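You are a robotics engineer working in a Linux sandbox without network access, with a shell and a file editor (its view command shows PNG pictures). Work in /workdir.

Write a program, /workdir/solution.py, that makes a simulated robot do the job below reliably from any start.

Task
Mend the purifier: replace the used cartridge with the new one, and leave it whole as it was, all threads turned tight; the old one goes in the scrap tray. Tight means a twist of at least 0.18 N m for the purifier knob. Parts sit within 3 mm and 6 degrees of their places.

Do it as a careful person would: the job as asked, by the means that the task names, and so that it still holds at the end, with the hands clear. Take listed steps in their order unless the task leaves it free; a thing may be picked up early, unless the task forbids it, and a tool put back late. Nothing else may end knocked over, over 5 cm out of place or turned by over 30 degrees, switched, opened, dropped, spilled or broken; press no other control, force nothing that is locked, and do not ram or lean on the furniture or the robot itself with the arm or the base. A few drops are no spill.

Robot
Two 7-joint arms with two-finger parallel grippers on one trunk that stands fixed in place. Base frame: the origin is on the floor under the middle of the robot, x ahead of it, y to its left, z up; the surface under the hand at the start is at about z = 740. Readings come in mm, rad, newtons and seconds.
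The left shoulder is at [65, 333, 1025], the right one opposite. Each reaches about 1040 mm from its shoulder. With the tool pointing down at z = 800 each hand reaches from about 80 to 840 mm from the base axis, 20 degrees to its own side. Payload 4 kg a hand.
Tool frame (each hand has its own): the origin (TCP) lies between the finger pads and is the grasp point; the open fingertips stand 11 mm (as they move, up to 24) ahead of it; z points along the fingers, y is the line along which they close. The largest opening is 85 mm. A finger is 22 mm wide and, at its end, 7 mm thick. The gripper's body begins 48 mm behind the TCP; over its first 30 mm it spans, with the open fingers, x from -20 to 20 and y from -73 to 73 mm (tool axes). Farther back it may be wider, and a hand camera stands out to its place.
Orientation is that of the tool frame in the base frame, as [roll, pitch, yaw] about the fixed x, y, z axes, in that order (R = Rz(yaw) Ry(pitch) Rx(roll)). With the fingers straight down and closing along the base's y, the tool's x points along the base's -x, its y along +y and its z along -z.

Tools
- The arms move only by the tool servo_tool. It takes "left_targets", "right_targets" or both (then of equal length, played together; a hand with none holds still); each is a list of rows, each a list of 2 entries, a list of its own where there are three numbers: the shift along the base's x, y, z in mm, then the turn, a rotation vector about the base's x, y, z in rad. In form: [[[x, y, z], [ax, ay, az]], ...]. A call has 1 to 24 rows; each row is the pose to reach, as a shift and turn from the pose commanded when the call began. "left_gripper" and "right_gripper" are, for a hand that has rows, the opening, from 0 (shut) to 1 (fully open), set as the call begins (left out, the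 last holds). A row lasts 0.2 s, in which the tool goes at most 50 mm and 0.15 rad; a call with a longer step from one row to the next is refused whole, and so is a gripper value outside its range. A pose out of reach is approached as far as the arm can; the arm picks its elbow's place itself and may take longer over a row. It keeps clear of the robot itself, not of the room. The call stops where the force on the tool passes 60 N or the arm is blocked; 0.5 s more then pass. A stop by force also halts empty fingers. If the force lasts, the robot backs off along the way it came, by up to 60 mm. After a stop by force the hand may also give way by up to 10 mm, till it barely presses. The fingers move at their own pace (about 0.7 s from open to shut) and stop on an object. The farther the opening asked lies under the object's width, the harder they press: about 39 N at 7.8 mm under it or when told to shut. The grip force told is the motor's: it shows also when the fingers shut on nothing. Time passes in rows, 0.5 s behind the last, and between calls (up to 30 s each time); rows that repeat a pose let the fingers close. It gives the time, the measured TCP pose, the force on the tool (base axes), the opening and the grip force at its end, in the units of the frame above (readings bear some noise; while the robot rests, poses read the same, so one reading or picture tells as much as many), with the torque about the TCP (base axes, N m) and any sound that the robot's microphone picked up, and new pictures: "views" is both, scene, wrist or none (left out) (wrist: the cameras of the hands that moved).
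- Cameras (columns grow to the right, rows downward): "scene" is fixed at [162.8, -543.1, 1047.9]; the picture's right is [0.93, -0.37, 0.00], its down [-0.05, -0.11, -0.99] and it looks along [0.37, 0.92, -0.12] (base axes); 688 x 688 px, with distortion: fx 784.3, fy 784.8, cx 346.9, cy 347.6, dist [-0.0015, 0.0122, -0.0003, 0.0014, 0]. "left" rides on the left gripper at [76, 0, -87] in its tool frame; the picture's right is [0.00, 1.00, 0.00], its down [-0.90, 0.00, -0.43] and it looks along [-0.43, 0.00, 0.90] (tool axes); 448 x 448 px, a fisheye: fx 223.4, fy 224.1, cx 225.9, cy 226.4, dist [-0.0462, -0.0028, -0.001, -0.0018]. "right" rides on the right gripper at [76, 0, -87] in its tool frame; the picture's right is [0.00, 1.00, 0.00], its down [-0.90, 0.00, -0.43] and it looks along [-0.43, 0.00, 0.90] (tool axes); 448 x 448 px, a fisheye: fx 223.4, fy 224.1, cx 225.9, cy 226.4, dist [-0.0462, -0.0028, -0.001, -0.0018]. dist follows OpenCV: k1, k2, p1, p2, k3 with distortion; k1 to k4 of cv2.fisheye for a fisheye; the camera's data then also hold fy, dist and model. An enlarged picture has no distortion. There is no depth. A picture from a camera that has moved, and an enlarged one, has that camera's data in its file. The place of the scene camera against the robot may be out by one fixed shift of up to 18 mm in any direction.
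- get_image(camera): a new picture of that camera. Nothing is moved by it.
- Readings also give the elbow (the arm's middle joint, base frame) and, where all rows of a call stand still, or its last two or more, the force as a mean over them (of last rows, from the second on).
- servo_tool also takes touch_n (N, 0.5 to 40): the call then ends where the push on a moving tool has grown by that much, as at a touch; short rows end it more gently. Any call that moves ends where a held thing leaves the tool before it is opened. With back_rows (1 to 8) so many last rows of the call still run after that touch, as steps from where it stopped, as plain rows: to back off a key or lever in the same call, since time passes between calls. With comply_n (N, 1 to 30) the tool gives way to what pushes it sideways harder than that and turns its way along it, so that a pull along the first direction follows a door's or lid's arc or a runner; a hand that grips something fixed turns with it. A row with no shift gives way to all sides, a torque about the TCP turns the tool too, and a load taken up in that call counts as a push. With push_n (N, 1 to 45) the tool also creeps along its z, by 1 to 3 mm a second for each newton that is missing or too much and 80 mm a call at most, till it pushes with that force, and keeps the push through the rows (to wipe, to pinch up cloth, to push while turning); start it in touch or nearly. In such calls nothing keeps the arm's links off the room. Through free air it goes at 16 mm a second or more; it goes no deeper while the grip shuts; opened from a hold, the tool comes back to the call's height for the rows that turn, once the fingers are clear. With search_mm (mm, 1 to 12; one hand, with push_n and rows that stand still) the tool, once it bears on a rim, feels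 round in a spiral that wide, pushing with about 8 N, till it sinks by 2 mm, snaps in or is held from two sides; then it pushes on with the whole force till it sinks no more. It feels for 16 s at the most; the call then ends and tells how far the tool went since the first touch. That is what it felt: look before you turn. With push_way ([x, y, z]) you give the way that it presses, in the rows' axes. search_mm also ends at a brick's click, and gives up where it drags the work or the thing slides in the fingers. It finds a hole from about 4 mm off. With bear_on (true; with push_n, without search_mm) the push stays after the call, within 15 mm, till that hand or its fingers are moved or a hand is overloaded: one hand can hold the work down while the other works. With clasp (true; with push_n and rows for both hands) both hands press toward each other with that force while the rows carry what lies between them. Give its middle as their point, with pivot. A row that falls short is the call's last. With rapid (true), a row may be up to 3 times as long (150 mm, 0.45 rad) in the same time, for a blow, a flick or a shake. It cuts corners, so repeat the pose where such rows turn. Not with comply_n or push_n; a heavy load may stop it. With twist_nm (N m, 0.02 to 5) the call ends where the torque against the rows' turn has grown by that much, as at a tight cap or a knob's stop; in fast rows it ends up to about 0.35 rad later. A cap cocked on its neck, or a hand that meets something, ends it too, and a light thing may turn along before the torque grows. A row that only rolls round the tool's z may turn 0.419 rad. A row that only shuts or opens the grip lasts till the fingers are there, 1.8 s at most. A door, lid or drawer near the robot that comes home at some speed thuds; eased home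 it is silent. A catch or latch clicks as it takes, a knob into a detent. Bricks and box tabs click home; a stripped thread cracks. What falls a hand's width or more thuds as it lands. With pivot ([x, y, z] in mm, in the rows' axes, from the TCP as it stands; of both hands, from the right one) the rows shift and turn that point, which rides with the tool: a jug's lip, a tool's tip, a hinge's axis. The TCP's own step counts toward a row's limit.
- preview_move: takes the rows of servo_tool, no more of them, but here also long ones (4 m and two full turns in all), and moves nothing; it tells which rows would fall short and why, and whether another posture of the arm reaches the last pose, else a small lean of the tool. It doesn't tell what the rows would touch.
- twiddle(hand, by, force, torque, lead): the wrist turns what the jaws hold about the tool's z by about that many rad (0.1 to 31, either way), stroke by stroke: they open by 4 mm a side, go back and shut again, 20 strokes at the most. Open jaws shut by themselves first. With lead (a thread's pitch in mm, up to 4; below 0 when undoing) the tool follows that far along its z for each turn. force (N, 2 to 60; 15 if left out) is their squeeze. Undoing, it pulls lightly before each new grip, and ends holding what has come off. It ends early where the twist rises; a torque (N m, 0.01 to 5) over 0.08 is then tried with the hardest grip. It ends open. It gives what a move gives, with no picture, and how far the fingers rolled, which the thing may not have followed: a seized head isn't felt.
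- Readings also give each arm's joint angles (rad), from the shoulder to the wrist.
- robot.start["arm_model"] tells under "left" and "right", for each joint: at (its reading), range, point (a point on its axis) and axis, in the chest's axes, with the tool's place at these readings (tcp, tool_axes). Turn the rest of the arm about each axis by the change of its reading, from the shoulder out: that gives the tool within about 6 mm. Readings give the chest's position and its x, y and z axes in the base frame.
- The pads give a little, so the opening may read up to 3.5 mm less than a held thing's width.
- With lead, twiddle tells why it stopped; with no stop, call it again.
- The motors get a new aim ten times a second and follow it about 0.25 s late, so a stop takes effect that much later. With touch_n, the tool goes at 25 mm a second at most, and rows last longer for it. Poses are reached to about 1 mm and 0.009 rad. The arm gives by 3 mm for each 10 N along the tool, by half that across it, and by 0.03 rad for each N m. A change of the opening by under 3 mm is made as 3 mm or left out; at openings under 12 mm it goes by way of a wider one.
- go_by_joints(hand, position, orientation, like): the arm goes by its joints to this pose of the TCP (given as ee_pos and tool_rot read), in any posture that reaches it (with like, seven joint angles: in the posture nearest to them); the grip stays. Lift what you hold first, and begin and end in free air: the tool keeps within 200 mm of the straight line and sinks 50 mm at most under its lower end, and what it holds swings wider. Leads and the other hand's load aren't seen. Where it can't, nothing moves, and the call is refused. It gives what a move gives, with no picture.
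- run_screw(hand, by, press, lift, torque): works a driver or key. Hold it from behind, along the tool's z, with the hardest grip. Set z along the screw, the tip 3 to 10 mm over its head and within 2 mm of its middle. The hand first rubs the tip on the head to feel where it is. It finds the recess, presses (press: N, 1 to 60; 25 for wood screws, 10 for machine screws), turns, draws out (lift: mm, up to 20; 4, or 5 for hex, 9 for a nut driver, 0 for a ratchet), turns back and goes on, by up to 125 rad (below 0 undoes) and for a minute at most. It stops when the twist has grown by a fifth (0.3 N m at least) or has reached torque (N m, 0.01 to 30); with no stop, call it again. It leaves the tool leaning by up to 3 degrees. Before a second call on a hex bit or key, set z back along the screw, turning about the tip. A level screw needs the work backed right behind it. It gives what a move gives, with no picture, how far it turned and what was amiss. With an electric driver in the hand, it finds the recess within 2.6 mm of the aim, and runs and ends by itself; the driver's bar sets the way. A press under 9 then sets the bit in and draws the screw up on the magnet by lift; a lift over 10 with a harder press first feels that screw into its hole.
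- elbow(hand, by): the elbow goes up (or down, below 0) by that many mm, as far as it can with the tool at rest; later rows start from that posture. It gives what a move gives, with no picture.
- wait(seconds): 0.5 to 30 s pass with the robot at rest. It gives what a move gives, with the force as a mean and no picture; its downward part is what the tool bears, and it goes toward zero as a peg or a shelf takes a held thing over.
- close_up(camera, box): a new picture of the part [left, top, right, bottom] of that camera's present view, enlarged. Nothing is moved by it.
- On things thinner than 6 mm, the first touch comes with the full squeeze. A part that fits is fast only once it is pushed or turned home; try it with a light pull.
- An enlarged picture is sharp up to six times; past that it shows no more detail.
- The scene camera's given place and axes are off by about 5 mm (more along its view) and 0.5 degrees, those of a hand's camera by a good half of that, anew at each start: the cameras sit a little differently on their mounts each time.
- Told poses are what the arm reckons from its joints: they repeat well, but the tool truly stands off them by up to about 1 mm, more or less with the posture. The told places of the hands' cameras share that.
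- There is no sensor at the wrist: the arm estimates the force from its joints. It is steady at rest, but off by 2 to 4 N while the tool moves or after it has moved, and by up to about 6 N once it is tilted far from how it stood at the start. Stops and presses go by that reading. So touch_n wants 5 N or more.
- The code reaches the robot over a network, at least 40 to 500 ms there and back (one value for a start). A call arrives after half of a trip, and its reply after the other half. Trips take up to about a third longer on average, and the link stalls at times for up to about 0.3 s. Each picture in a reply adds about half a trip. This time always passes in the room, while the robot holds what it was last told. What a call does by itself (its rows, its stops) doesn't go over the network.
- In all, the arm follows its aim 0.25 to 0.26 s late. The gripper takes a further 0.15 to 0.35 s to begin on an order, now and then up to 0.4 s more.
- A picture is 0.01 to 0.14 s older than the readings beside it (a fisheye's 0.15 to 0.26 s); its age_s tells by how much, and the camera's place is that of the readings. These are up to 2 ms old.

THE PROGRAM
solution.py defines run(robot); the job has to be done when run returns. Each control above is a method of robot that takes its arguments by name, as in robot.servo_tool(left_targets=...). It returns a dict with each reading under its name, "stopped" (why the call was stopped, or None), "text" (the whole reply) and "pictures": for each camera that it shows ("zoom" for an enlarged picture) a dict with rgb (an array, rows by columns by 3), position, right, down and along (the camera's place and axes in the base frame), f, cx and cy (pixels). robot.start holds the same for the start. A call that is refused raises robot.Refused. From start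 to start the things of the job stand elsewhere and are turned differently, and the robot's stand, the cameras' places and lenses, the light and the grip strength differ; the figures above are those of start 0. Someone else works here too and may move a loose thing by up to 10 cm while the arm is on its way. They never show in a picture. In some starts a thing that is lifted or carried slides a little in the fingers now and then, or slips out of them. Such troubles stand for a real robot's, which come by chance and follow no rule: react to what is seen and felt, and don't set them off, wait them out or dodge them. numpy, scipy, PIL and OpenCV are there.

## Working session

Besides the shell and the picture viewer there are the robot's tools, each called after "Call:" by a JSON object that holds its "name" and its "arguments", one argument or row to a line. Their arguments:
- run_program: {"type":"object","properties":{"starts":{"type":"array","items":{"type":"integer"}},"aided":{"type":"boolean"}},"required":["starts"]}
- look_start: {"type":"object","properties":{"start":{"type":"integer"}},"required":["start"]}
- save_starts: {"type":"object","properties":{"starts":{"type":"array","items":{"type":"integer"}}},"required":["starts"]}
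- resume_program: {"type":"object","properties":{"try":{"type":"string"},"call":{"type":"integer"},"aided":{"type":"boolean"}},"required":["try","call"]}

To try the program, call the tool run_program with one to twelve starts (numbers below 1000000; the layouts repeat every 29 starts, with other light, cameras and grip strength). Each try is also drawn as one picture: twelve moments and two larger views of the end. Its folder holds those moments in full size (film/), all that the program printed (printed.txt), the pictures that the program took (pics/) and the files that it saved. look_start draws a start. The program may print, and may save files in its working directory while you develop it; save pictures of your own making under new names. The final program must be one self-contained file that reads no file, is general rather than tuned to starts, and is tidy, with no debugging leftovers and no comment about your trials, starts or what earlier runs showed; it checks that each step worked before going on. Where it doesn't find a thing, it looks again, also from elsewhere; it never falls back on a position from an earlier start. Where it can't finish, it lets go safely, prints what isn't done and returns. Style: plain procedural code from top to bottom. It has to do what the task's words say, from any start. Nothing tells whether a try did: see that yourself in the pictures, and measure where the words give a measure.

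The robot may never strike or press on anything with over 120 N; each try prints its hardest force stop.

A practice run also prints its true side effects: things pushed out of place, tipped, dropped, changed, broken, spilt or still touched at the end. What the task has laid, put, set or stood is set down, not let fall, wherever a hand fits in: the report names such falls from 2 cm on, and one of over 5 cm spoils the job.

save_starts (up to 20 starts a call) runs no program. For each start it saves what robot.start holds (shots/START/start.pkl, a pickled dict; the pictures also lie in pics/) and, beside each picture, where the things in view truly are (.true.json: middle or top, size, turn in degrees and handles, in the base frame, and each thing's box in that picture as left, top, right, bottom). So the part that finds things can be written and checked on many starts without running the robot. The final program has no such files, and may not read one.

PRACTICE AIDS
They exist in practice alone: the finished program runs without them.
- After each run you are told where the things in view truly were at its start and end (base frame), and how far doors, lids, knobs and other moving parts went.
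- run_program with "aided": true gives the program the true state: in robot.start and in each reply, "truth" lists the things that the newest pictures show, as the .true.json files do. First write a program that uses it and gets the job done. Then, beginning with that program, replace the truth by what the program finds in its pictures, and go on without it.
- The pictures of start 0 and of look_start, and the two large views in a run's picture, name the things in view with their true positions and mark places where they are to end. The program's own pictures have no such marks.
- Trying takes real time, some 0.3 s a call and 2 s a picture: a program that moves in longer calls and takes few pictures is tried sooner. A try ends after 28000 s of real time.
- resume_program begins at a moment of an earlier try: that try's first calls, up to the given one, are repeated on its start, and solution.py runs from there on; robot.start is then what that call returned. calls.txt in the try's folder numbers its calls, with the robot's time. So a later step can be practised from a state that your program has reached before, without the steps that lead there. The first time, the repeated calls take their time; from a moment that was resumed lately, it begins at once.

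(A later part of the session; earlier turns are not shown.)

Call:
{"name": "run_program", "arguments": {
  "starts": [101,102,103,104,105,106,107,108,109,110,111,112],
  "aided": true
}}

```text
start 101: the program ran to its end; ended at 801 s after 279 calls; force stops 0; side effects: none; picture: runs/044_start101/film.png
truly, at the start (base frame, mm): purifier foot middle [559.0, 178.0, 808.0], turned -121.0 degrees; new cartridge middle [736.0, 382.0, 780.0], turned -104.0 degrees; purifier housing middle [550.0, 193.0, 813.0], turned -121.0 degrees; purifier knob middle [550.0, 193.0, 876.0], turned -121.0 degrees; scrap tray top [622.0, 431.0, 744.0], turned 173.0 degrees; water pump middle [547.0, -145.0, 766.0], turned -90.0 degrees; scrap tray middle [622.0, 431.0, 755.0], turned 173.0 degrees; water basin middle [597.0, -15.0, 760.0], turned -90.0 degrees; battery cover middle [642.0, -145.0, 755.0], turned -90.0 degrees
truly, at the end (base frame, mm): purifier foot middle [559.0, 178.0, 808.0], turned -121.0 degrees; purifier housing middle [550.0, 194.0, 813.0], turned -100.0 degrees; purifier knob middle [550.0, 193.0, 876.0], turned -97.0 degrees; used cartridge middle [623.0, 433.0, 784.0], turned -96.0 degrees; scrap tray top [622.0, 431.0, 744.0], turned 173.0 degrees; scrap tray middle [622.0, 431.0, 755.0], turned 173.0 degrees; leaflet middle [945.0, 315.0, 873.0], turned -91.0 degrees; water pump middle [547.0, -145.0, 766.0], turned -90.0 degrees
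Setback: the new cartridge doesn't show between the fingers
Done: the new cartridge is in, the knob is tight and the used cartridge is in the tray.

start 102: the program ran to its end; ended at 794 s after 258 calls; force stops 0; side effects: none; picture: runs/044_start102/film.png
truly, at the start (base frame, mm): purifier foot middle [432.0, 84.0, 808.0], turned -127.0 degrees; new cartridge middle [613.0, 226.0, 780.0], turned -88.0 degrees; purifier housing middle [425.0, 99.0, 813.0], turned -127.0 degrees; purifier knob middle [425.0, 99.0, 876.0], turned -127.0 degrees; scrap tray top [455.0, 340.0, 744.0], turned -77.0 degrees; water basin middle [497.0, -115.0, 760.0], turned -90.0 degrees; scrap tray middle [455.0, 340.0, 755.0], turned -77.0 degrees; water pump middle [447.0, -245.0, 766.0], turned -90.0 degrees; battery cover middle [542.0, -245.0, 755.0], turned -90.0 degrees; battery middle [607.0, -210.0, 765.0], turned -90.0 degrees; leaflet middle [800.0, 243.0, 873.0], turned -94.0 degrees; noodle strainer middle [669.0, -115.0, 761.0], turned -90.0 degrees; battery middle [607.0, -280.0, 765.0], turned -90.0 degrees
truly, at the end (base frame, mm): purifier foot middle [432.0, 83.0, 808.0], turned -127.0 degrees; purifier housing middle [425.0, 100.0, 813.0], turned -135.0 degrees; purifier knob middle [424.0, 99.0, 876.0], turned 106.0 degrees; used cartridge middle [456.0, 340.0, 784.0], turned -93.0 degrees; scrap tray top [455.0, 340.0, 744.0], turned -77.0 degrees; scrap tray middle [455.0, 340.0, 755.0], turned -77.0 degrees; water pump middle [447.0, -245.0, 766.0], turned -90.0 degrees; battery cover middle [542.0, -245.0, 755.0], turned -90.0 degrees; battery middle [607.0, -280.0, 765.0], turned -90.0 degrees; water basin middle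 [497.0, -115.0, 760.0], turned -90.0 degrees; battery middle [607.0, -210.0, 765.0], turned -90.0 degrees; leaflet middle [800.0, 243.0, 873.0], turned -94.0 degrees
Done: the new cartridge is in, the knob is tight and the used cartridge is in the tray.

start 103: the program ran to its end; ended at 857 s after 279 calls; force stops 0; side effects: none; picture: runs/044_start103/film.png
truly, at the start (base frame, mm): purifier foot middle [577.0, 61.0, 808.0], turned -101.0 degrees; new cartridge middle [718.0, 325.0, 780.0], turned -87.0 degrees; purifier housing middle [564.0, 72.0, 813.0], turned -101.0 degrees; purifier knob middle [564.0, 72.0, 876.0], turned -101.0 degrees; scrap tray top [518.0, 348.0, 744.0], turned -68.0 degrees; water basin middle [547.0, -115.0, 760.0], turned -90.0 degrees; water pump middle [497.0, -245.0, 766.0], turned -90.0 degrees; scrap tray middle [518.0, 348.0, 755.0], turned -68.0 degrees; battery cover middle [592.0, -245.0, 755.0], turned -90.0 degrees; battery middle [657.0, -210.0, 765.0], turned -90.0 degrees; battery middle [657.0, -280.0, 765.0], turned -90.0 degrees
truly, at the end (base frame, mm): purifier foot middle [577.0, 61.0, 808.0], turned -101.0 degrees; purifier housing middle [564.0, 72.0, 813.0], turned -106.0 degrees; purifier knob middle [564.0, 72.0, 876.0], turned -24.0 degrees; used cartridge middle [519.0, 348.0, 784.0], turned -72.0 degrees; scrap tray top [518.0, 348.0, 744.0], turned -68.0 degrees; scrap tray middle [518.0, 348.0, 755.0], turned -68.0 degrees; water pump middle [497.0, -245.0, 766.0], turned -90.0 degrees; battery cover middle [592.0, -245.0, 755.0], turned -90.0 degrees; leaflet middle [858.0, 211.0, 873.0], turned -89.0 degrees; water basin middle [547.0, -115.0, 760.0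], turned -90.0 degrees
Setback: the fingers met something over the knob
Done: the new cartridge is in, the knob is tight and the used cartridge is in the tray.

start 104: the program ran to its end; ended at 772 s after 274 calls; force stops 0; side effects: none; picture: runs/044_start104/film.png
truly, at the start (base frame, mm): purifier foot middle [508.0, 91.0, 808.0], turned -136.0 degrees; new cartridge middle [750.0, 226.0, 780.0], turned -110.0 degrees; purifier housing middle [503.0, 108.0, 813.0], turned -136.0 degrees; purifier knob middle [503.0, 108.0, 876.0], turned -136.0 degrees; scrap tray top [702.0, 383.0, 744.0], turned 86.0 degrees; water basin middle [547.0, -115.0, 760.0], turned -90.0 degrees; water pump middle [497.0, -245.0, 766.0], turned -90.0 degrees; battery cover middle [592.0, -245.0, 755.0], turned -90.0 degrees; battery middle [657.0, -210.0, 765.0], turned -90.0 degrees; noodle strainer middle [719.0, -115.0, 761.0], turned -90.0 degrees; battery middle [657.0, -280.0, 765.0], turned -90.0 degrees; scrap tray middle [702.0, 383.0, 755.0], turned 86.0 degrees; dipping cup middle [732.0, -218.0, 762.0], turned -90.0 degrees
truly, at the end (base frame, mm): purifier foot middle [508.0, 91.0, 808.0], turned -136.0 degrees; purifier housing middle [504.0, 108.0, 813.0], turned -141.0 degrees; purifier knob middle [503.0, 108.0, 876.0], turned -62.0 degrees; used cartridge middle [703.0, 383.0, 784.0], turned -103.0 degrees; scrap tray top [702.0, 383.0, 744.0], turned 86.0 degrees; scrap tray middle [702.0, 383.0, 755.0], turned 86.0 degrees; leaflet middle [924.0, 216.0, 873.0], turned -90.0 degrees; water pump middle [497.0, -245.0, 766.0], turned -90.0 degrees; battery cover middle [592.0, -245.0, 755.0], turned -90.0 degrees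; water basin middle [547.0, -115.0, 760.0], turned -90.0 degrees
Setback: the foot doesn't show where it was
Done: the new cartridge is in, the knob is tight and the used cartridge is in the tray.

start 105: the program ran to its end; ended at 825 s after 287 calls; force stops 0; side effects: none; picture: runs/044_start105/film.png
truly, at the start (base frame, mm): purifier foot middle [660.0, 175.0, 808.0], turned -96.0 degrees; new cartridge middle [685.0, 332.0, 780.0], turned -102.0 degrees; purifier housing middle [645.0, 185.0, 813.0], turned -96.0 degrees; purifier knob middle [645.0, 185.0, 876.0], turned -96.0 degrees; scrap tray top [546.0, 352.0, 744.0], turned -106.0 degrees; scrap tray middle [546.0, 352.0, 755.0], turned -106.0 degrees; water basin middle [597.0, -65.0, 760.0], turned -90.0 degrees; water pump middle [547.0, -195.0, 766.0], turned -90.0 degrees; battery cover middle [642.0, -195.0, 755.0], turned -90.0 degrees
truly, at the end (base frame, mm): purifier foot middle [660.0, 175.0, 808.0], turned -96.0 degrees; purifier housing middle [645.0, 185.0, 813.0], turned -90.0 degrees; purifier knob middle [645.0, 185.0, 876.0], turned -51.0 degrees; used cartridge middle [547.0, 354.0, 784.0], turned -79.0 degrees; scrap tray top [546.0, 352.0, 744.0], turned -106.0 degrees; scrap tray middle [546.0, 352.0, 755.0], turned -106.0 degrees; water pump middle [547.0, -195.0, 766.0], turned -90.0 degrees
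Setback: the seal ring slipped out of the fingers
Done: the new cartridge is in, the knob is tight and the used cartridge is in the tray.

start 106: the program ran to its end; ended at 792 s after 261 calls; force stops 0; side effects: none; picture: runs/044_start106/film.png
truly, at the start (base frame, mm): purifier foot middle [561.0, 115.0, 808.0], turned -94.0 degrees; new cartridge middle [644.0, 317.0, 780.0], turned -68.0 degrees; purifier housing middle [546.0, 124.0, 813.0], turned -94.0 degrees; purifier knob middle [546.0, 124.0, 876.0], turned -94.0 degrees; scrap tray top [417.0, 291.0, 744.0], turned -90.0 degrees; scrap tray middle [417.0, 291.0, 755.0], turned -90.0 degrees; water basin middle [497.0, -115.0, 760.0], turned -90.0 degrees; water pump middle [447.0, -245.0, 766.0], turned -90.0 degrees; battery cover middle [542.0, -245.0, 755.0], turned -90.0 degrees; battery middle [607.0, -210.0, 765.0], turned -90.0 degrees; noodle strainer middle [669.0, -115.0, 761.0], turned -90.0 degrees; battery middle [607.0, -280.0, 765.0], turned -90.0 degrees; leaflet middle [801.0, 159.0, 873.0], turned -89.0 degrees
truly, at the end (base frame, mm): purifier foot middle [562.0, 114.0, 808.0], turned -94.0 degrees; purifier housing middle [547.0, 124.0, 813.0], turned -112.0 degrees; purifier knob middle [547.0, 123.0, 876.0], turned -35.0 degrees; used cartridge middle [418.0, 292.0, 784.0], turned -79.0 degrees; scrap tray top [417.0, 291.0, 744.0], turned -90.0 degrees; scrap tray middle [417.0, 291.0, 755.0], turned -90.0 degrees; water pump middle [447.0, -245.0, 766.0], turned -90.0 degrees; battery cover middle [542.0, -245.0, 755.0], turned -90.0 degrees; battery middle [607.0, -280.0, 765.0], turned -90.0 degrees; water basin middle [497.0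, -115.0, 760.0], turned -90.0 degrees; battery middle [607.0, -210.0, 765.0], turned -90.0 degrees
Done: the new cartridge is in, the knob is tight and the used cartridge is in the tray.

start 107: the program ran to its end; ended at 765 s after 256 calls; force stops 0; side effects: none; picture: runs/044_start107/film.png
truly, at the start (base frame, mm): purifier foot middle [513.0, 70.0, 808.0], turned -75.0 degrees; new cartridge middle [596.0, 303.0, 780.0], turned -98.0 degrees; purifier housing middle [496.0, 74.0, 813.0], turned -75.0 degrees; purifier knob middle [496.0, 74.0, 876.0], turned -75.0 degrees; scrap tray top [462.0, 258.0, 744.0], turned -77.0 degrees; water basin middle [447.0, -115.0, 760.0], turned -90.0 degrees; water pump middle [397.0, -245.0, 766.0], turned -90.0 degrees; battery cover middle [492.0, -245.0, 755.0], turned -90.0 degrees; battery middle [557.0, -210.0, 765.0], turned -90.0 degrees; scrap tray middle [462.0, 258.0, 755.0], turned -77.0 degrees; noodle strainer middle [619.0, -115.0, 761.0], turned -90.0 degrees; battery middle [557.0, -280.0, 765.0], turned -90.0 degrees; dipping cup middle [632.0, -218.0, 762.0], turned -90.0 degrees
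truly, at the end (base frame, mm): purifier foot middle [513.0, 70.0, 808.0], turned -75.0 degrees; purifier housing middle [497.0, 74.0, 813.0], turned -171.0 degrees; purifier knob middle [496.0, 74.0, 876.0], turned -5.0 degrees; used cartridge middle [462.0, 259.0, 784.0], turned -78.0 degrees; scrap tray top [462.0, 258.0, 744.0], turned -77.0 degrees; scrap tray middle [462.0, 258.0, 755.0], turned -77.0 degrees; water pump middle [397.0, -245.0, 766.0], turned -90.0 degrees; battery cover middle [492.0, -245.0, 755.0], turned -90.0 degrees; battery middle [557.0, -280.0, 765.0], turned -90.0 degrees; battery middle [557.0, -210.0, 765.0], turned -90.0 degrees; water basin middle [447.0, -115.0, 760.0], turned -90.0 degrees; leaflet middle [786.0, 119.0, 873.0], turned -92.0 degrees; pump spout middle [628.0, -286.0, 753.0], turned 80.0 degrees; dipping cup middle [632.0, -218.0, 762.0], turned -90.0 degrees
Done: the new cartridge is in, the knob is tight and the used cartridge is in the tray.

start 108: the program ran to its end; ended at 815 s after 300 calls; force stops 0; side effects: none; picture: runs/044_start108/film.png
truly, at the start (base frame, mm): purifier foot middle [655.0, 247.0, 808.0], turned -77.0 degrees; new cartridge middle [681.0, 402.0, 780.0], turned -73.0 degrees; purifier housing middle [638.0, 252.0, 813.0], turned -77.0 degrees; purifier knob middle [638.0, 252.0, 876.0], turned -77.0 degrees; scrap tray top [572.0, 473.0, 744.0], turned -90.0 degrees; water basin middle [547.0, -15.0, 760.0], turned -90.0 degrees; water pump middle [497.0, -145.0, 766.0], turned -90.0 degrees; battery cover middle [592.0, -145.0, 755.0], turned -90.0 degrees; battery middle [657.0, -110.0, 765.0], turned -90.0 degrees; scrap tray middle [572.0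, 473.0, 755.0], turned -90.0 degrees
truly, at the end (base frame, mm): purifier foot middle [655.0, 248.0, 808.0], turned -77.0 degrees; purifier housing middle [638.0, 253.0, 813.0], turned -53.0 degrees; purifier knob middle [638.0, 252.0, 876.0], turned 19.0 degrees; used cartridge middle [572.0, 474.0, 784.0], turned -94.0 degrees; scrap tray top [572.0, 473.0, 744.0], turned -90.0 degrees; scrap tray middle [572.0, 473.0, 755.0], turned -90.0 degrees; water pump middle [497.0, -145.0, 766.0], turned -90.0 degrees; battery cover middle [592.0, -145.0, 755.0], turned -90.0 degrees; leaflet middle [901.0, 265.0, 873.0], turned -86.0 degrees
Setback: the used cartridge slipped out of the fingers
Setback: the seal ring doesn't show between the fingers
Done: the new cartridge is in, the knob is tight and the used cartridge is in the tray.

start 109: the program ran to its end; ended at 797 s after 257 calls; force stops 0; side effects: none; picture: runs/044_start109/film.png
truly, at the start (base frame, mm): purifier foot middle [495.0, 59.0, 808.0], turned -116.0 degrees; new cartridge middle [686.0, 264.0, 780.0], turned -98.0 degrees; purifier housing middle [484.0, 73.0, 813.0], turned -116.0 degrees; purifier knob middle [484.0, 73.0, 876.0], turned -116.0 degrees; scrap tray top [615.0, 372.0, 744.0], turned 0.0 degrees; scrap tray middle [615.0, 372.0, 755.0], turned 0.0 degrees; water basin middle [547.0, -115.0, 760.0], turned -90.0 degrees; water pump middle [497.0, -245.0, 766.0], turned -90.0 degrees; battery cover middle [592.0, -245.0, 755.0], turned -90.0 degrees; battery middle [657.0, -210.0, 765.0], turned -90.0 degrees; battery middle [657.0, -280.0, 765.0], turned -90.0 degrees; noodle strainer middle [719.0, -115.0, 761.0], turned -90.0 degrees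; dipping cup middle [732.0, -218.0, 762.0], turned -90.0 degrees
truly, at the end (base frame, mm): purifier foot middle [495.0, 59.0, 808.0], turned -116.0 degrees; purifier housing middle [483.0, 73.0, 813.0], turned -122.0 degrees; purifier knob middle [484.0, 73.0, 876.0], turned -64.0 degrees; used cartridge middle [616.0, 373.0, 784.0], turned -75.0 degrees; scrap tray top [615.0, 372.0, 744.0], turned 0.0 degrees; scrap tray middle [615.0, 372.0, 755.0], turned 0.0 degrees; water pump middle [497.0, -245.0, 766.0], turned -90.0 degrees; leaflet middle [902.0, 208.0, 873.0], turned -89.0 degrees; battery cover middle [592.0, -245.0, 755.0], turned -90.0 degrees; water basin middle [547.0, -115.0, 760.0], turned -90.0 degrees
Done: the new cartridge is in, the knob is tight and the used cartridge is in the tray.

start 110: the program ran to its end; ended at 766 s after 263 calls; force stops 0; side effects: none; picture: runs/044_start110/film.png
truly, at the start (base frame, mm): purifier foot middle [380.0, 131.0, 808.0], turned -141.0 degrees; new cartridge middle [530.0, 332.0, 780.0], turned -96.0 degrees; purifier housing middle [377.0, 149.0, 813.0], turned -141.0 degrees; purifier knob middle [377.0, 149.0, 876.0], turned -141.0 degrees; scrap tray top [516.0, 445.0, 744.0], turned -79.0 degrees; water basin middle [397.0, -65.0, 760.0], turned -90.0 degrees; battery middle [507.0, -160.0, 765.0], turned -90.0 degrees; water pump middle [347.0, -195.0, 766.0], turned -90.0 degrees; battery cover middle [442.0, -195.0, 755.0], turned -90.0 degrees; noodle strainer middle [569.0, -65.0, 761.0], turned -90.0 degrees; battery middle [507.0, -230.0, 765.0], turned -90.0 degrees; dipping cup middle [582.0, -168.0, 762.0], turned -90.0 degrees; scrap tray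 middle [516.0, 445.0, 755.0], turned -79.0 degrees; pump spout middle [578.0, -237.0, 753.0], turned 80.0 degrees
truly, at the end (base frame, mm): purifier foot middle [380.0, 131.0, 808.0], turned -141.0 degrees; purifier housing middle [377.0, 148.0, 813.0], turned -111.0 degrees; purifier knob middle [377.0, 149.0, 876.0], turned 70.0 degrees; used cartridge middle [517.0, 446.0, 784.0], turned -97.0 degrees; scrap tray top [516.0, 445.0, 744.0], turned -79.0 degrees; scrap tray middle [516.0, 445.0, 755.0], turned -79.0 degrees; leaflet middle [731.0, 248.0, 873.0], turned -88.0 degrees; battery cover middle [442.0, -195.0, 755.0], turned -90.0 degrees; water pump middle [347.0, -195.0, 766.0], turned -90.0 degrees; battery middle [507.0, -230.0, 765.0], turned -90.0 degrees; battery middle [507.0, -160.0, 765.0], turned -90.0 degrees; pump spout middle [578.0, -237.0, 753.0], turned 80.0 degrees; dipping cup middle [582.0, -168.0, 762.0], turned -90.0 degrees; water basin middle [397.0, -65.0, 760.0], turned -90.0 degrees
Done: the new cartridge is in, the knob is tight and the used cartridge is in the tray.

start 111: the program ran to its end; ended at 768 s after 259 calls; force stops 0; side effects: none; picture: runs/044_start111/film.png
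truly, at the start (base frame, mm): purifier foot middle [388.0, 61.0, 808.0], turned -114.0 degrees; new cartridge middle [496.0, 250.0, 780.0], turned -101.0 degrees; purifier housing middle [377.0, 74.0, 813.0], turned -114.0 degrees; purifier knob middle [377.0, 74.0, 876.0], turned -114.0 degrees; scrap tray top [472.0, 392.0, 744.0], turned -177.0 degrees; water basin middle [397.0, -115.0, 760.0], turned -90.0 degrees; scrap tray middle [472.0, 392.0, 755.0], turned -177.0 degrees; noodle strainer middle [569.0, -115.0, 761.0], turned -90.0 degrees; battery middle [507.0, -210.0, 765.0], turned -90.0 degrees; water pump middle [347.0, -245.0, 766.0], turned -90.0 degrees; battery cover middle [442.0, -245.0, 755.0], turned -90.0 degrees; dipping cup middle [582.0, -218.0, 762.0], turned -90.0 degrees; battery middle [507.0, -280.0, 765.0], turned -90.0 degrees; leaflet middle [747.0, 200.0, 873.0], turned -95.0 degrees
truly, at the end (base frame, mm): purifier foot middle [388.0, 60.0, 808.0], turned -114.0 degrees; purifier housing middle [378.0, 73.0, 813.0], turned -115.0 degrees; purifier knob middle [377.0, 74.0, 876.0], turned 126.0 degrees; used cartridge middle [473.0, 394.0, 784.0], turned -67.0 degrees; scrap tray top [472.0, 392.0, 744.0], turned -177.0 degrees; scrap tray middle [472.0, 392.0, 755.0], turned -177.0 degrees; battery cover middle [442.0, -245.0, 755.0], turned -90.0 degrees; water pump middle [347.0, -245.0, 766.0], turned -90.0 degrees; battery middle [507.0, -280.0, 765.0], turned -90.0 degrees; battery middle [507.0, -210.0, 765.0], turned -90.0 degrees; leaflet middle [747.0, 200.0, 873.0], turned -95.0 degrees; water basin middle [397.0, -115.0, 760.0], turned -90.0 degrees; pump spout middle [578.0, -286.0, 753.0], turned 80.0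 degrees; dipping cup middle [582.0, -218.0, 762.0], turned -90.0 degrees
Done: the new cartridge is in, the knob is tight and the used cartridge is in the tray.

start 112: the program ran to its end; ended at 1014 s after 415 calls; force stops 0; side effects: none; picture: runs/044_start112/film.png
truly, at the start (base frame, mm): purifier foot middle [458.0, 80.0, 808.0], turned -95.0 degrees; new cartridge middle [573.0, 235.0, 780.0], turned -90.0 degrees; purifier housing middle [443.0, 89.0, 813.0], turned -95.0 degrees; purifier knob middle [443.0, 89.0, 876.0], turned -95.0 degrees; scrap tray top [349.0, 385.0, 744.0], turned -59.0 degrees; water basin middle [447.0, -65.0, 760.0], turned -90.0 degrees; water pump middle [397.0, -195.0, 766.0], turned -90.0 degrees; battery cover middle [492.0, -195.0, 755.0], turned -90.0 degrees; battery middle [557.0, -160.0, 765.0], turned -90.0 degrees; noodle strainer middle [619.0, -65.0, 761.0], turned -90.0 degrees; battery middle [557.0, -230.0, 765.0], turned -90.0 degrees; scrap tray middle [349.0, 385.0, 755.0], turned -59.0 degrees; dipping cup middle [632.0, -168.0, 762.0], turned -90.0 degrees; pump spout middle [628.0, -237.0, 753.0], turned 80.0 degrees
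truly, at the end (base frame, mm): purifier foot middle [457.0, 80.0, 808.0], turned -95.0 degrees; purifier housing middle [442.0, 90.0, 813.0], turned -99.0 degrees; purifier knob middle [443.0, 89.0, 876.0], turned -47.0 degrees; used cartridge middle [349.0, 386.0, 784.0], turned -87.0 degrees; scrap tray top [349.0, 385.0, 744.0], turned -59.0 degrees; scrap tray middle [349.0, 385.0, 755.0], turned -59.0 degrees; water pump middle [397.0, -195.0, 766.0], turned -90.0 degrees; battery cover middle [492.0, -195.0, 755.0], turned -90.0 degrees; battery middle [557.0, -230.0, 765.0], turned -90.0 degrees; battery middle [557.0, -160.0, 765.0], turned -90.0 degrees; water basin middle [447.0, -65.0, 760.0], turned -90.0 degrees; pump spout middle [628.0, -237.0, 753.0], turned 80.0 degrees
Setback: the knob slipped out of the fingers
Setback: the new cartridge didn't come to rest where it should (5 mm off)
Done: the new cartridge is in, the knob is tight and the used cartridge is in the tray.
```

```bash
cd /workdir; cat dev/build.sh; cat dev/ev.sh; cat dev/lg.sh; ls runs | tail -15; wc -l dev/p1.py dev/p2.py
```

```text
#!/bin/bash
# build.sh [clean | extra files]
cd /workdir; cat dev/p1.py dev/p2.py > dev/sol.py
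if [ "$1" = clean ]; then cp dev/sol.py solution.py; else cat dev/sol.py dev/hooks.py "$@" > solution.py; fi
python3 -c "import ast;ast.parse(open('solution.py').read())" && wc -l solution.py
#!/bin/bash
# ev.sh run : events only
grep "LYING\|TOP t\|SHIFTED\|raised\|BROUGHT\| X \|heard\|Traceback\|Error" runs/$1/log.txt | grep -v "bring raised\|tip_up raised\|go raised Setback the .* slipped" | sed "s/array//g; s/  */ /g; s/{'name': '[a-z ]*', 'centre'://; s/'size': \[[^]]*\], //; s/, 'foot_top_z.*//; s/, 'foot': .*//; s/ el \[[^]]*\]//" | cut -c1-${2:-170}
#!/bin/bash
# lg.sh run pattern before after [count]
grep -v "  match\|  fit" runs/$1/log.txt | sed 's/ el \[[^]]*\]//; s/array//g; s/the force on the tool changed by as much as was asked/TOUCH/; s/  */ /g; s/0\.\([0-9][0-9]\)[0-9]\{6,\}/.\1/g; s/12\.566370614359172/4pi/' | grep -m${5:-1} -B$3 -A$4 "$2" | cut -c1-${6:-260}
041_start30
042_start85
043_start30
044_start101
044_start102
044_start103
044_start104
044_start105
044_start106
044_start107
044_start108
044_start109
044_start110
044_start111
044_start112
  419 dev/p1.py
  778 dev/p2.py
 1197 total
```

```bash
cd /workdir; cat dev/p1.py
```

```text
"""Replace the cartridge of the water purifier.

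The left hand takes the purifier apart (knob, housing, seal ring, used cartridge), stands the
used cartridge in the scrap tray and builds the purifier up again round the new one. Every thing
is measured with the hand's camera just before it is taken or built upon.

Lengths are in mm, angles in rad. A thing's place is the middle of its top. A pose of the hand is
[x, y, z, heading, lean]: the heading is the way from the TCP to the camera seen from above, the
lean tips the fingers from straight down toward that way.
"""
from collections import namedtuple
from contextlib import suppress
from types import SimpleNamespace

import cv2
import numpy as np
from scipy import ndimage
from scipy.optimize import least_squares
from scipy.spatial.transform import Rotation

# ---------------------------------------------------------------- the robot and the things

TABLE = 740.0
UP = np.array([0.0, 0.0, 1.0])
SHOULDER = np.array([65.0, 333.0, 1025.0])
UPPER_ARM, FOREARM, HAND_LENGTH = 421.0, 317.0, 310.0
ARM_SPAN = (265.0, 715.0)               # shoulder to wrist, with a little to spare
WRIST_BEND = 1.9
ELBOW_ROOM = 75.0
CAMERA = np.array([76.0, 0.0, -87.0])   # in the tool frame
ROD_TOP = TABLE + 135.0
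TRAVEL = ROD_TOP + 22.0                 # nothing that the hand carries hangs lower on the way
TRAY_FLOOR = 4.0
IN_TRAY = 45.0                          # a thing this near to the tray's middle is in it
PITCH = 1.25
THREAD = 7.0                            # a loose knob rests this far over its seat
TIGHT = 0.18                            # N m
TIP = np.array([-0.7, 0.87])            # two leans of the hand, a quarter turn apart

# One half of the hand behind its fingers, as boxes in the tool frame: body, camera, plug, neck, wrist.
HAND = [[(-20, 20), (0, 74), (-80, -48)], [(30, 102), (0, 25), (-110, -72)],
        [(-72, -20), (0, 30), (-120, -78)], [(-55, 55), (0, 55), (-250, -130)], [(-65, 65), (0, 65), (-370, -260)]]
MARGINS = np.array([-6, 0, 6, 12, 18, 27])
CRAMPED = 30.0                          # the awkwardness of a pose in which the hand would just touch a thing

KNOB, HOUSING, RING = "knob", "housing", "seal ring"
USED, NEW, FOOT, TRAY = "used cartridge", "new cartridge", "foot", "scrap tray"

# seat: its top over the table when built in; grip: the TCP's height over its top when held;
# tip: the share of a quarter turn from which, having lain on its side, it settles upright
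Part = namedtuple("Part", "radius height seat grip tip colour")
PARTS = {
    KNOB: Part(18.5, 24.0, 148.0, 1.5, 0.65, "dark"),
    HOUSING: Part(29.0, 102.0, 124.0, -8.0, 0.97, "white"),
    RING: Part(19.0, 16.0, 118.0, 8.5, 0.55, "blue"),
    USED: Part(22.0, 80.0, 102.0, -7.0, 0.97, "tan"),
    NEW: Part(22.0, 80.0, 102.0, -7.0, 0.97, "white"),
    FOOT: Part(65.0, 22.0, 22.0, None, None, "white"),
    TRAY: Part(85.0, 30.0, None, None, None, "red"),
}

# Circular edges: radius, depth under the top, and which side of them the camera sees.
CARTRIDGE_RIMS = [(22.0, 0.7, "far"), (21.3, 0.0, "near"), (22.0, 7.3, "near"), (12.2, 0.0, "all"), (10.0, 2.5, "far")]
RIMS = {
    KNOB: [(18.7, 6.0, "far"), (18.7, 7.3, "near"), (18.7, 24.0, "near")],
    HOUSING: [(29.0, 0.4, "far"), (28.6, 0.0, "near"), (29.1, 24.3, "near"), (29.1, 32.3, "near"), (4.7, 0.0, "all")],
    RING: [(19.0, 0.7, "far"), (18.3, 0.0, "near"), (19.0, 15.5, "near"), (6.4, 0.0, "all")],
    USED: CARTRIDGE_RIMS,
    NEW: CARTRIDGE_RIMS,
    FOOT: [(65.0, 8.0, "all")],
}

# Colours on circles round a thing's place: colour, radius, and the share of the circle it needs.
LOOKS = {
    KNOB: [("dark", 7, 0.6), ("dark", 14, 0.7), ("not dark", 24, 0.6)],
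    HOUSING: [("white", 13, 0.7), ("white", 24, 0.7)],
    RING: [("blue", 11, 0.7), ("blue", 16, 0.8), ("not blue", 25, 0.6)],
    USED: [("tan", 15, 0.7), ("tan", 19, 0.7), ("not tan", 28, 0.5)],
    NEW: [("dark", 7, 0.5), ("white", 15, 0.8), ("white", 19, 0.8)],
    FOOT: [("not table", 25, 0.6), ("not table", 42, 0.6), ("white", 52, 0.5), ("table", 72, 0.6)],
    TRAY: [("red", 35, 0.6), ("red", 45, 0.8), ("red", 52, 0.8), ("not red", 90, 0.9)],
}

# The middle line of the spout: outward from the rod, to the left of that, height over the table.
BEND = np.linspace(0.0, np.pi, 13)
SPOUT = np.stack([55 + 18.5 * (1 - np.cos(BEND)), 19 * (1 - np.cos(BEND)), 95 + 26 * np.sin(BEND)], 1)

# The map of the table: one point for each cell.
CELL = 3.0
GRID = np.stack(np.meshgrid(np.arange(150, 1000, CELL), np.arange(-200, 680, CELL), indexing="ij"), -1)


class Setback(Exception):
    """A step went wrong; it may be tried again."""


class Stuck(Exception):
    """The job can't be finished."""


def at_height(xy, z):
    xy = np.asarray(xy, float)[..., :2]
    return np.concatenate([xy, np.full(xy.shape[:-1] + (1,), float(z))], -1)


def circle(count):
    angles = np.linspace(0, 2 * np.pi, count, endpoint=False)
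    return np.stack([np.cos(angles), np.sin(angles), np.zeros(count)], 1)


def lattice(*spans):
    """All combinations of the values in the spans, as rows."""
    return np.stack(np.meshgrid(*spans), -1).reshape(-1, len(spans)).astype(float)


def way(angle):
    return np.array([np.cos(angle), np.sin(angle), 0.0])


def cells_near(points, radius):
    return np.any([np.linalg.norm(GRID - point[:2], axis=-1) < radius for point in points], 0)


def tool_axes(heading, lean):
    """The tool's x, y and z axes, as columns."""
    x, y, cos, sin = np.cos(heading), np.sin(heading), np.cos(lean), np.sin(lean)
    return np.array([[x * cos, y, x * sin], [y * cos, -x, y * sin], [sin, 0.0, -cos]])


def spout_line(foot, angle):
    return at_height(foot, TABLE) + Rotation.from_euler("z", angle).apply(SPOUT)


# ---------------------------------------------------------------- pictures

def remounted(picture, mount):
    """The picture with its camera shifted by mount[:3] and turned by mount[3:], in its own axes."""
    axes = np.stack([picture["right"], picture["down"], picture["along"]], 1)
    right, down, along = (axes @ Rotation.from_rotvec(mount[3:]).as_matrix()).T
    return dict(picture, position=picture["position"] + axes @ mount[:3], right=right, down=down, along=along)


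def project(picture, points):
    """Pixels of points in a fisheye or an enlarged picture."""
    rays = points - picture["position"]
    x, y, z = rays @ picture["right"], rays @ picture["down"], rays @ picture["along"]
    if picture.get("model") == "fisheye":
        across = np.hypot(x, y) + 1e-9
        angle = np.minimum(np.arctan2(across, z), 1.6)
        scale = angle * np.polyval(np.append(picture["dist"][::-1], 1.0), angle ** 2) / across
    else:
        scale = 1 / z
    return np.stack([picture["cx"] + picture["f"] * x * scale,
                     picture["cy"] + picture.get("fy", picture["f"]) * y * scale], -1)


def sample(image, pixels):
    """The image's values at pixels given as a table of [column, row]."""
    return cv2.remap(image, pixels.astype(np.float32), None, cv2.INTER_LINEAR)


def tones(picture):
    """Per pixel, in logarithms: red over green, blue over green, and brightness."""
    log = np.log(cv2.GaussianBlur(picture["rgb"].astype(np.float32), (0, 0), 1.0) + 8)
    return np.dstack([log[..., 0] - log[..., 1], log[..., 2] - log[..., 1], log.mean(2)])


def table_tint(pictures):
    """The table's two colour tones: the commonest ones where the work lies."""
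    x, y = GRID[..., 0], GRID[..., 1]
    points = at_height(GRID[(x > 400) & (x < 620) & (y > 60) & (y < 440)], TABLE)[None]
    seen = np.concatenate([sample(tones(p), project(p, points))[0, :, :2] for p in pictures])
    tint = np.median(seen, 0)
    for _ in range(3):
        tint = np.median(seen[np.linalg.norm(seen - tint, axis=1) < 0.06], 0)
    return tint


def colour_masks(picture, tint, hidden):
    """Which pixels have which colour. hidden: outlines, as points in space, of what blocks the view."""
    tone = tones(picture)
    red, blue = tone[..., 0] - tint[0], tone[..., 1] - tint[1]
    paleness = (0.05 * red + 0.12 * blue) / 0.0169     # 0 on the table, 1 on white and grey things
    off_hue = np.abs(0.92 * red - 0.38 * blue)
    rows, columns = np.indices(red.shape)
    seen = (np.hypot(columns - picture["cx"], rows - picture["cy"]) < 0.48 * len(rows)).astype(np.uint8)
    for points in hidden:
        cv2.fillConvexPoly(seen, cv2.convexHull(project(picture, points).astype(np.int32)), 0)
    green = (paleness < 0.5) & (paleness > -2) & (off_hue < 0.07) & (seen > 0)
    light = tone[..., 2] - np.median(tone[..., 2][green if green.any() else seen > 0])
    grey = (off_hue < 0.2) & (paleness > -0.3) & (paleness < 2.6)
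    masks = {
        "seen": seen > 0,
        "table": green & (light > -1.0),
        "white": grey & (paleness > 0.4) & (light > -0.4),
        "dark": (grey & (light < -0.35)) | ((light < -1.0) & (red < 0.4) & (red > -0.3)),
        "blue": (red < 0.1) & (blue - red > 0.28),
        "tan": (red > 0.12) & (red < 0.45) & (blue < -0.15),
        "red": red > 0.5,
    }
    masks["ground"] = masks["table"] | masks["red"]
    return {name: (mask & (seen > 0)).astype(np.float32) for name, mask in masks.items()}


def on_circles(looks, z):
    """Looks with points in place of their radii."""
    return [(colour, radius * circle(16) + z * UP, share) for colour, radius, share in looks]


def lying_looks(name, angle):
    """The colours in and round a part that lies on its side, along the angle."""
    part = PARTS[name]
    half, spread = part.height / 2, np.linspace(-1, 1, 4)
    inside = lattice((half - 3) * spread, (part.radius - 3) * spread)
    beside = lattice((half - 3) * spread, [-part.radius - 5, part.radius + 5])
    beyond = lattice([-1.1 * half - 5, 1.1 * half + 5], (part.radius - 3) * spread)
    looks = [(part.colour, inside, 0.6), ("not ground", inside, 0.8), ("ground", beside, 0.4), ("ground", beyond, 0.4)]
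    turn = Rotation.from_euler("z", angle)
    return [(colour, turn.apply(at_height(xy, TABLE + part.radius)), share) for colour, xy, share in looks]


def match(pictures, looks, xy):
    """How well (0 to 1, a little more for a full match) the looks fit at the places xy."""
    score, fullness = np.ones(len(xy)), np.zeros(len(xy))
    for colour, offsets, share in looks:
        points = at_height(xy, 0)[:, None] + offsets
        hits, seen = 0.0, 0.0
        for picture in pictures:
            pixels = project(picture, points)
            hits = hits + sample(picture["masks"][colour.replace("not ", "")], pixels).sum(1)
            seen = seen + sample(picture["masks"]["seen"], pixels).sum(1)
        part = (seen - hits if colour.startswith("not ") else hits) / np.maximum(seen, 0.75 * len(offsets))
        score *= np.minimum(part / share, 1)
        fullness += part / len(looks)
    return score * (0.8 + 0.25 * fullness)


def best_match(pictures, looks, cells):
    """The place among the map's cells where the looks fit best, and its score."""
    xy = GRID[::2, ::2][cells[::2, ::2]]
    if not len(xy):
        return np.zeros(2), 0.0
    steps = np.linspace(-0.35, 0.35, 33) * max(np.abs(offsets[:, :2]).max() for _, offsets, _ in looks)
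    near = xy[np.argmax(match(pictures, looks, xy))] + lattice(steps, steps)
    score = match(pictures, looks, near)
    return np.average(near, 0, np.maximum(score - score.max() + 0.05, 0)), score.max()


def find_lying(pictures, name, cells):
    """Where among the cells a part lies on its side: its middle, the angle of its axis, the score."""
    angles = np.radians(np.arange(0, 180, 7.5))
    places, scores = zip(*(best_match(pictures, lying_looks(name, angle), cells) for angle in angles))
    middle = places[np.argmax(scores)]
    weights = np.maximum(np.array(scores) - max(scores) + 0.03, 0) * (np.linalg.norm(places - middle, axis=1) < 15)
    return at_height(middle, TABLE + PARTS[name].radius), np.angle(weights @ np.exp(2j * angles)) / 2, max(scores)


def top_end(picture, name, middle, ends):
    """Toward which of the two ends the top of the lying housing or knob is."""
    if name == HOUSING:         # its blue band is near its top
        bands = [middle + PARTS[name].radius * UP + np.outer(np.arange(18, 29), way(end)) for end in ends]
        tone = sample(tones(picture), project(picture, np.array(bands))).mean(1)
        return ends[np.argmax(tone[:, 1] - tone[:, 0])]
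    lines = [middle + aside * way(end + np.pi / 2) + np.outer(np.arange(4, 19, 0.25), way(end))
             for end in ends for aside in (-14, 0, 14)]
    like_table = sample(tones(picture), project(picture, np.array(lines))) @ [-2, -4, 1]
    edges = np.argmax(ndimage.gaussian_filter1d(like_table, 3.0, order=1), 1)
    return ends[np.argmax(edges.reshape(2, 3) @ [-1, 2, -1])]      # the knob's dome bulges


def shows_hole(picture, top):
    """Whether the knob's threaded hole faces up."""
    circles = np.stack([top + radius * circle(16) for radius in (2, 8)])
    middle, around = sample(tones(picture), project(picture, circles))[..., 2]
    return middle.mean() < around.min() - 0.2


def map_of(pictures, colour):
    """The largest patch of the map's cells in which the colour shows."""
    pixels = [project(p, at_height(GRID, TABLE)) for p in pictures]
    votes = sum(sample(p["masks"][colour], at) for p, at in zip(pictures, pixels))
    seen = sum(sample(p["masks"]["seen"], at) for p, at in zip(pictures, pixels))
    cells = (votes > np.maximum(0.4 * seen, 0.5)).astype(np.uint8)
    labels, _ = ndimage.label(ndimage.binary_opening(cv2.medianBlur(cells, 5), iterations=2))
    return labels == 1 + np.argmax(np.bincount(labels.ravel(), minlength=2)[1:])


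def table_edges(pictures):
    """The x of the table's front edge and the y of the wall at its left.

    Shadows on the floor and the wall can look green, so the inner estimates count most.
    """
    table, ground, x, y = map_of(pictures, "table"), map_of(pictures, "ground"), GRID[..., 0], GRID[..., 1]
    if table.sum() < 5000:
        raise Setback("the table doesn't show")
    front = np.percentile(np.where(table, x, np.inf).min(0)[table.sum(0) > 60], 65)
    rows = ground.any(1) & (x[:, 0] > front + 20) & (x[:, 0] < front + 320)
    return front, np.percentile(np.where(ground, y, -np.inf).max(1)[rows], 25)


def spout_angle(pictures, foot):
    """The way in which the spout stands: where its bend shows as a line on any ground."""
    angles = np.radians(np.arange(0, 360, 2.0))
    lines = np.stack([spout_line(foot, angle)[2:] for angle in angles])
    chords = lines[:, -1:] - lines[:, :1]
    side = np.cross(UP, chords / np.linalg.norm(chords, axis=-1, keepdims=True)) * 9
    score = np.zeros(len(angles))
    for picture in pictures:
        tone = tones(picture) * np.float32([3, 3, 1])
        middle, left, right = (sample(tone, project(picture, lines + k * side)) for k in (0, 1, -1))
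        ridge = np.minimum(np.linalg.norm(middle - left, axis=-1), np.linalg.norm(middle - right, axis=-1))
        ridge = np.clip(ridge - 0.5 * np.linalg.norm(left - right, axis=-1), 0, 0.3)
        score += (ridge * sample(picture["masks"]["seen"], project(picture, lines))).sum(1)
    return angles[np.argmax(ndimage.gaussian_filter1d(score, 1.0, mode="wrap"))]


def rim_points(name, camera, held):
    """Points on those rims of a thing that a camera sees (in the thing's axes), and their tangents."""
    around = circle(72)
    if held:
        around = around[np.abs(around[:, 1]) < 0.93]     # the pads hide the rest
    points, tangents = [], []
    for radius, depth, side in RIMS[name]:
        facing = around @ camera > radius
        shown = around[{"all": facing | ~facing, "near": facing, "far": ~facing}[side]][::1 if radius > 8 else 2]
        points.append(radius * shown + depth * UP)
        tangents.append(np.cross(UP, shown))
    return np.concatenate(points), np.concatenate(tangents)


def edge_field(picture, scale):
    """The picture's gradients as xx, 2xy and yy, in units of its grain. scale: pixels to the mm."""
    image = np.log(cv2.GaussianBlur(picture["rgb"].astype(np.float32), (0, 0), max(1.0, 0.2 * scale)) + 25)
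    dx, dy = cv2.Sobel(image, -1, 1, 0), cv2.Sobel(image, -1, 0, 1)
    field = np.dstack([(dx * dx).sum(2), 2 * (dx * dy).sum(2), (dy * dy).sum(2)])
    return field / (np.median(field[..., 0] + field[..., 2]) + 1e-6)


def edge_strength(field, pixels, normals):
    weights = np.stack([normals[..., 0] ** 2, normals[..., 0] * normals[..., 1], normals[..., 1] ** 2], -1)
    return np.sqrt(np.maximum((sample(field, pixels) * weights).sum(-1), 0))


def fit_rims(picture, name, top, axes, shifts, tilts=(0.0,), held=False):
    """Fit a thing's rims to the edges in an enlarged picture.

    The thing is sought at top + axes @ shift, upright along -axes[:, 2] but for a tilt about
    axes[:, 1]; shifts and tilts are the first guesses. A held thing's tilt is fitted too.
    Returns [shift, tilt] and the share of the rims that lies on an edge.
    """
    camera = tool_axes(0, np.mean(tilts)) @ axes.T @ (picture["position"] - top) * [1, -1, -1]
    points, tangents = rim_points(name, camera, held)
    scale = picture["f"] / np.linalg.norm(top - picture["position"])
    field, free = edge_field(picture, scale), 4 if held else 3

    def pixels(shift, tilt, model=points):
        turned = model * [1, -1, -1] @ tool_axes(0, tilt)
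        return project(picture, top + (turned + shift) @ axes.T)

    def normals(shift, tilt):
        along = pixels(shift, tilt, points + 0.01 * tangents) - pixels(shift, tilt)
        return along[:, ::-1] * [1, -1] / np.linalg.norm(along, axis=1, keepdims=True)

    def refine(found):
        for band in (1.2, 0.8, 0.5, 0.5):
            normal, steps = normals(found[:3], found[3]), np.linspace(-band, band, 31) * scale
            lines = pixels(found[:3], found[3])[:, None] + normal[:, None] * steps[:, None]
            strength = edge_strength(field, lines, normal[:, None])
            peak = np.argmax(strength, 1)
            marks = lines[np.arange(len(lines)), peak]
            clear = (strength.max(1) > 2) & (peak > 0) & (peak < len(steps) - 1)
            if clear.sum() < 12:
                return found, 0.0

            def misses(values):
                values = np.append(values, found[free:])
                return ((pixels(values[:3], values[3]) - marks) * normal).sum(1)[clear] / scale

            found[:free] = least_squares(misses, found[:free], loss="cauchy", f_scale=0.15,
                                         x_scale=[1, 1, 3, 0.03][:free], max_nfev=15).x
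        return found, np.sum(np.abs(misses(found[:free])) < 0.3) / len(points)

    # For the rough search, faint and strong edges count alike.
    even = field / (cv2.GaussianBlur(field[..., 0] + field[..., 2], (0, 0), scale) + 9)[..., None]
    even = cv2.GaussianBlur(even, (0, 0), 0.35 * scale)
    guesses = np.concatenate([np.column_stack([shifts, np.full(len(shifts), tilt)]) for tilt in tilts])
    scores = np.concatenate([edge_strength(even, pixels(shifts[:, None], tilt), normals(np.zeros(3), tilt)).mean(1)
                             for tilt in tilts])
    return max((refine(guess) for guess in guesses[np.argsort(-scores)[:5]]), key=lambda fit: fit[1])


def fit_standing(picture, name, guess):
    """The top of an upright thing near guess as its rims show it, and the share of them that fits."""
    steps, axes = np.linspace(-10, 10, 31), tool_axes(0, 0)
    found, share = fit_rims(picture, name, guess, axes, lattice(steps, steps, [-8, -4, 0, 4, 8]))
    return guess + axes @ found[:3], share


def on_level(picture, point, z):
    """Where the ray from the camera through the point meets the height z."""
    ray = point - picture["position"]
    return picture["position"] + ray * (z - picture["position"][2]) / ray[2]


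def solve_mount(views, z):
    """The error of the camera's mount from views (picture, fitted point) of one point at height z."""
    marks = [project(picture, point) for picture, point in views]

    def misses(values):
        point = at_height(values[6:], z)
        errors = [(project(remounted(picture, values[:6]), point) - mark)
                  * np.linalg.norm(point - picture["position"]) / picture["f"]
                  for (picture, _), mark in zip(views, marks)]
        return np.concatenate(errors + [0.15 * values[:6] / [2.5, 2.5, 2.5, 0.005, 0.005, 0.005]])

    start = np.append(np.zeros(6), np.mean([point[:2] for _, point in views], 0))
    solution = least_squares(misses, start, x_scale=[1, 1, 1, 0.005, 0.005, 0.005, 1, 1])
    return solution.x[:6], at_height(solution.x[6:], z), np.abs(solution.fun[:-6]).max()
```

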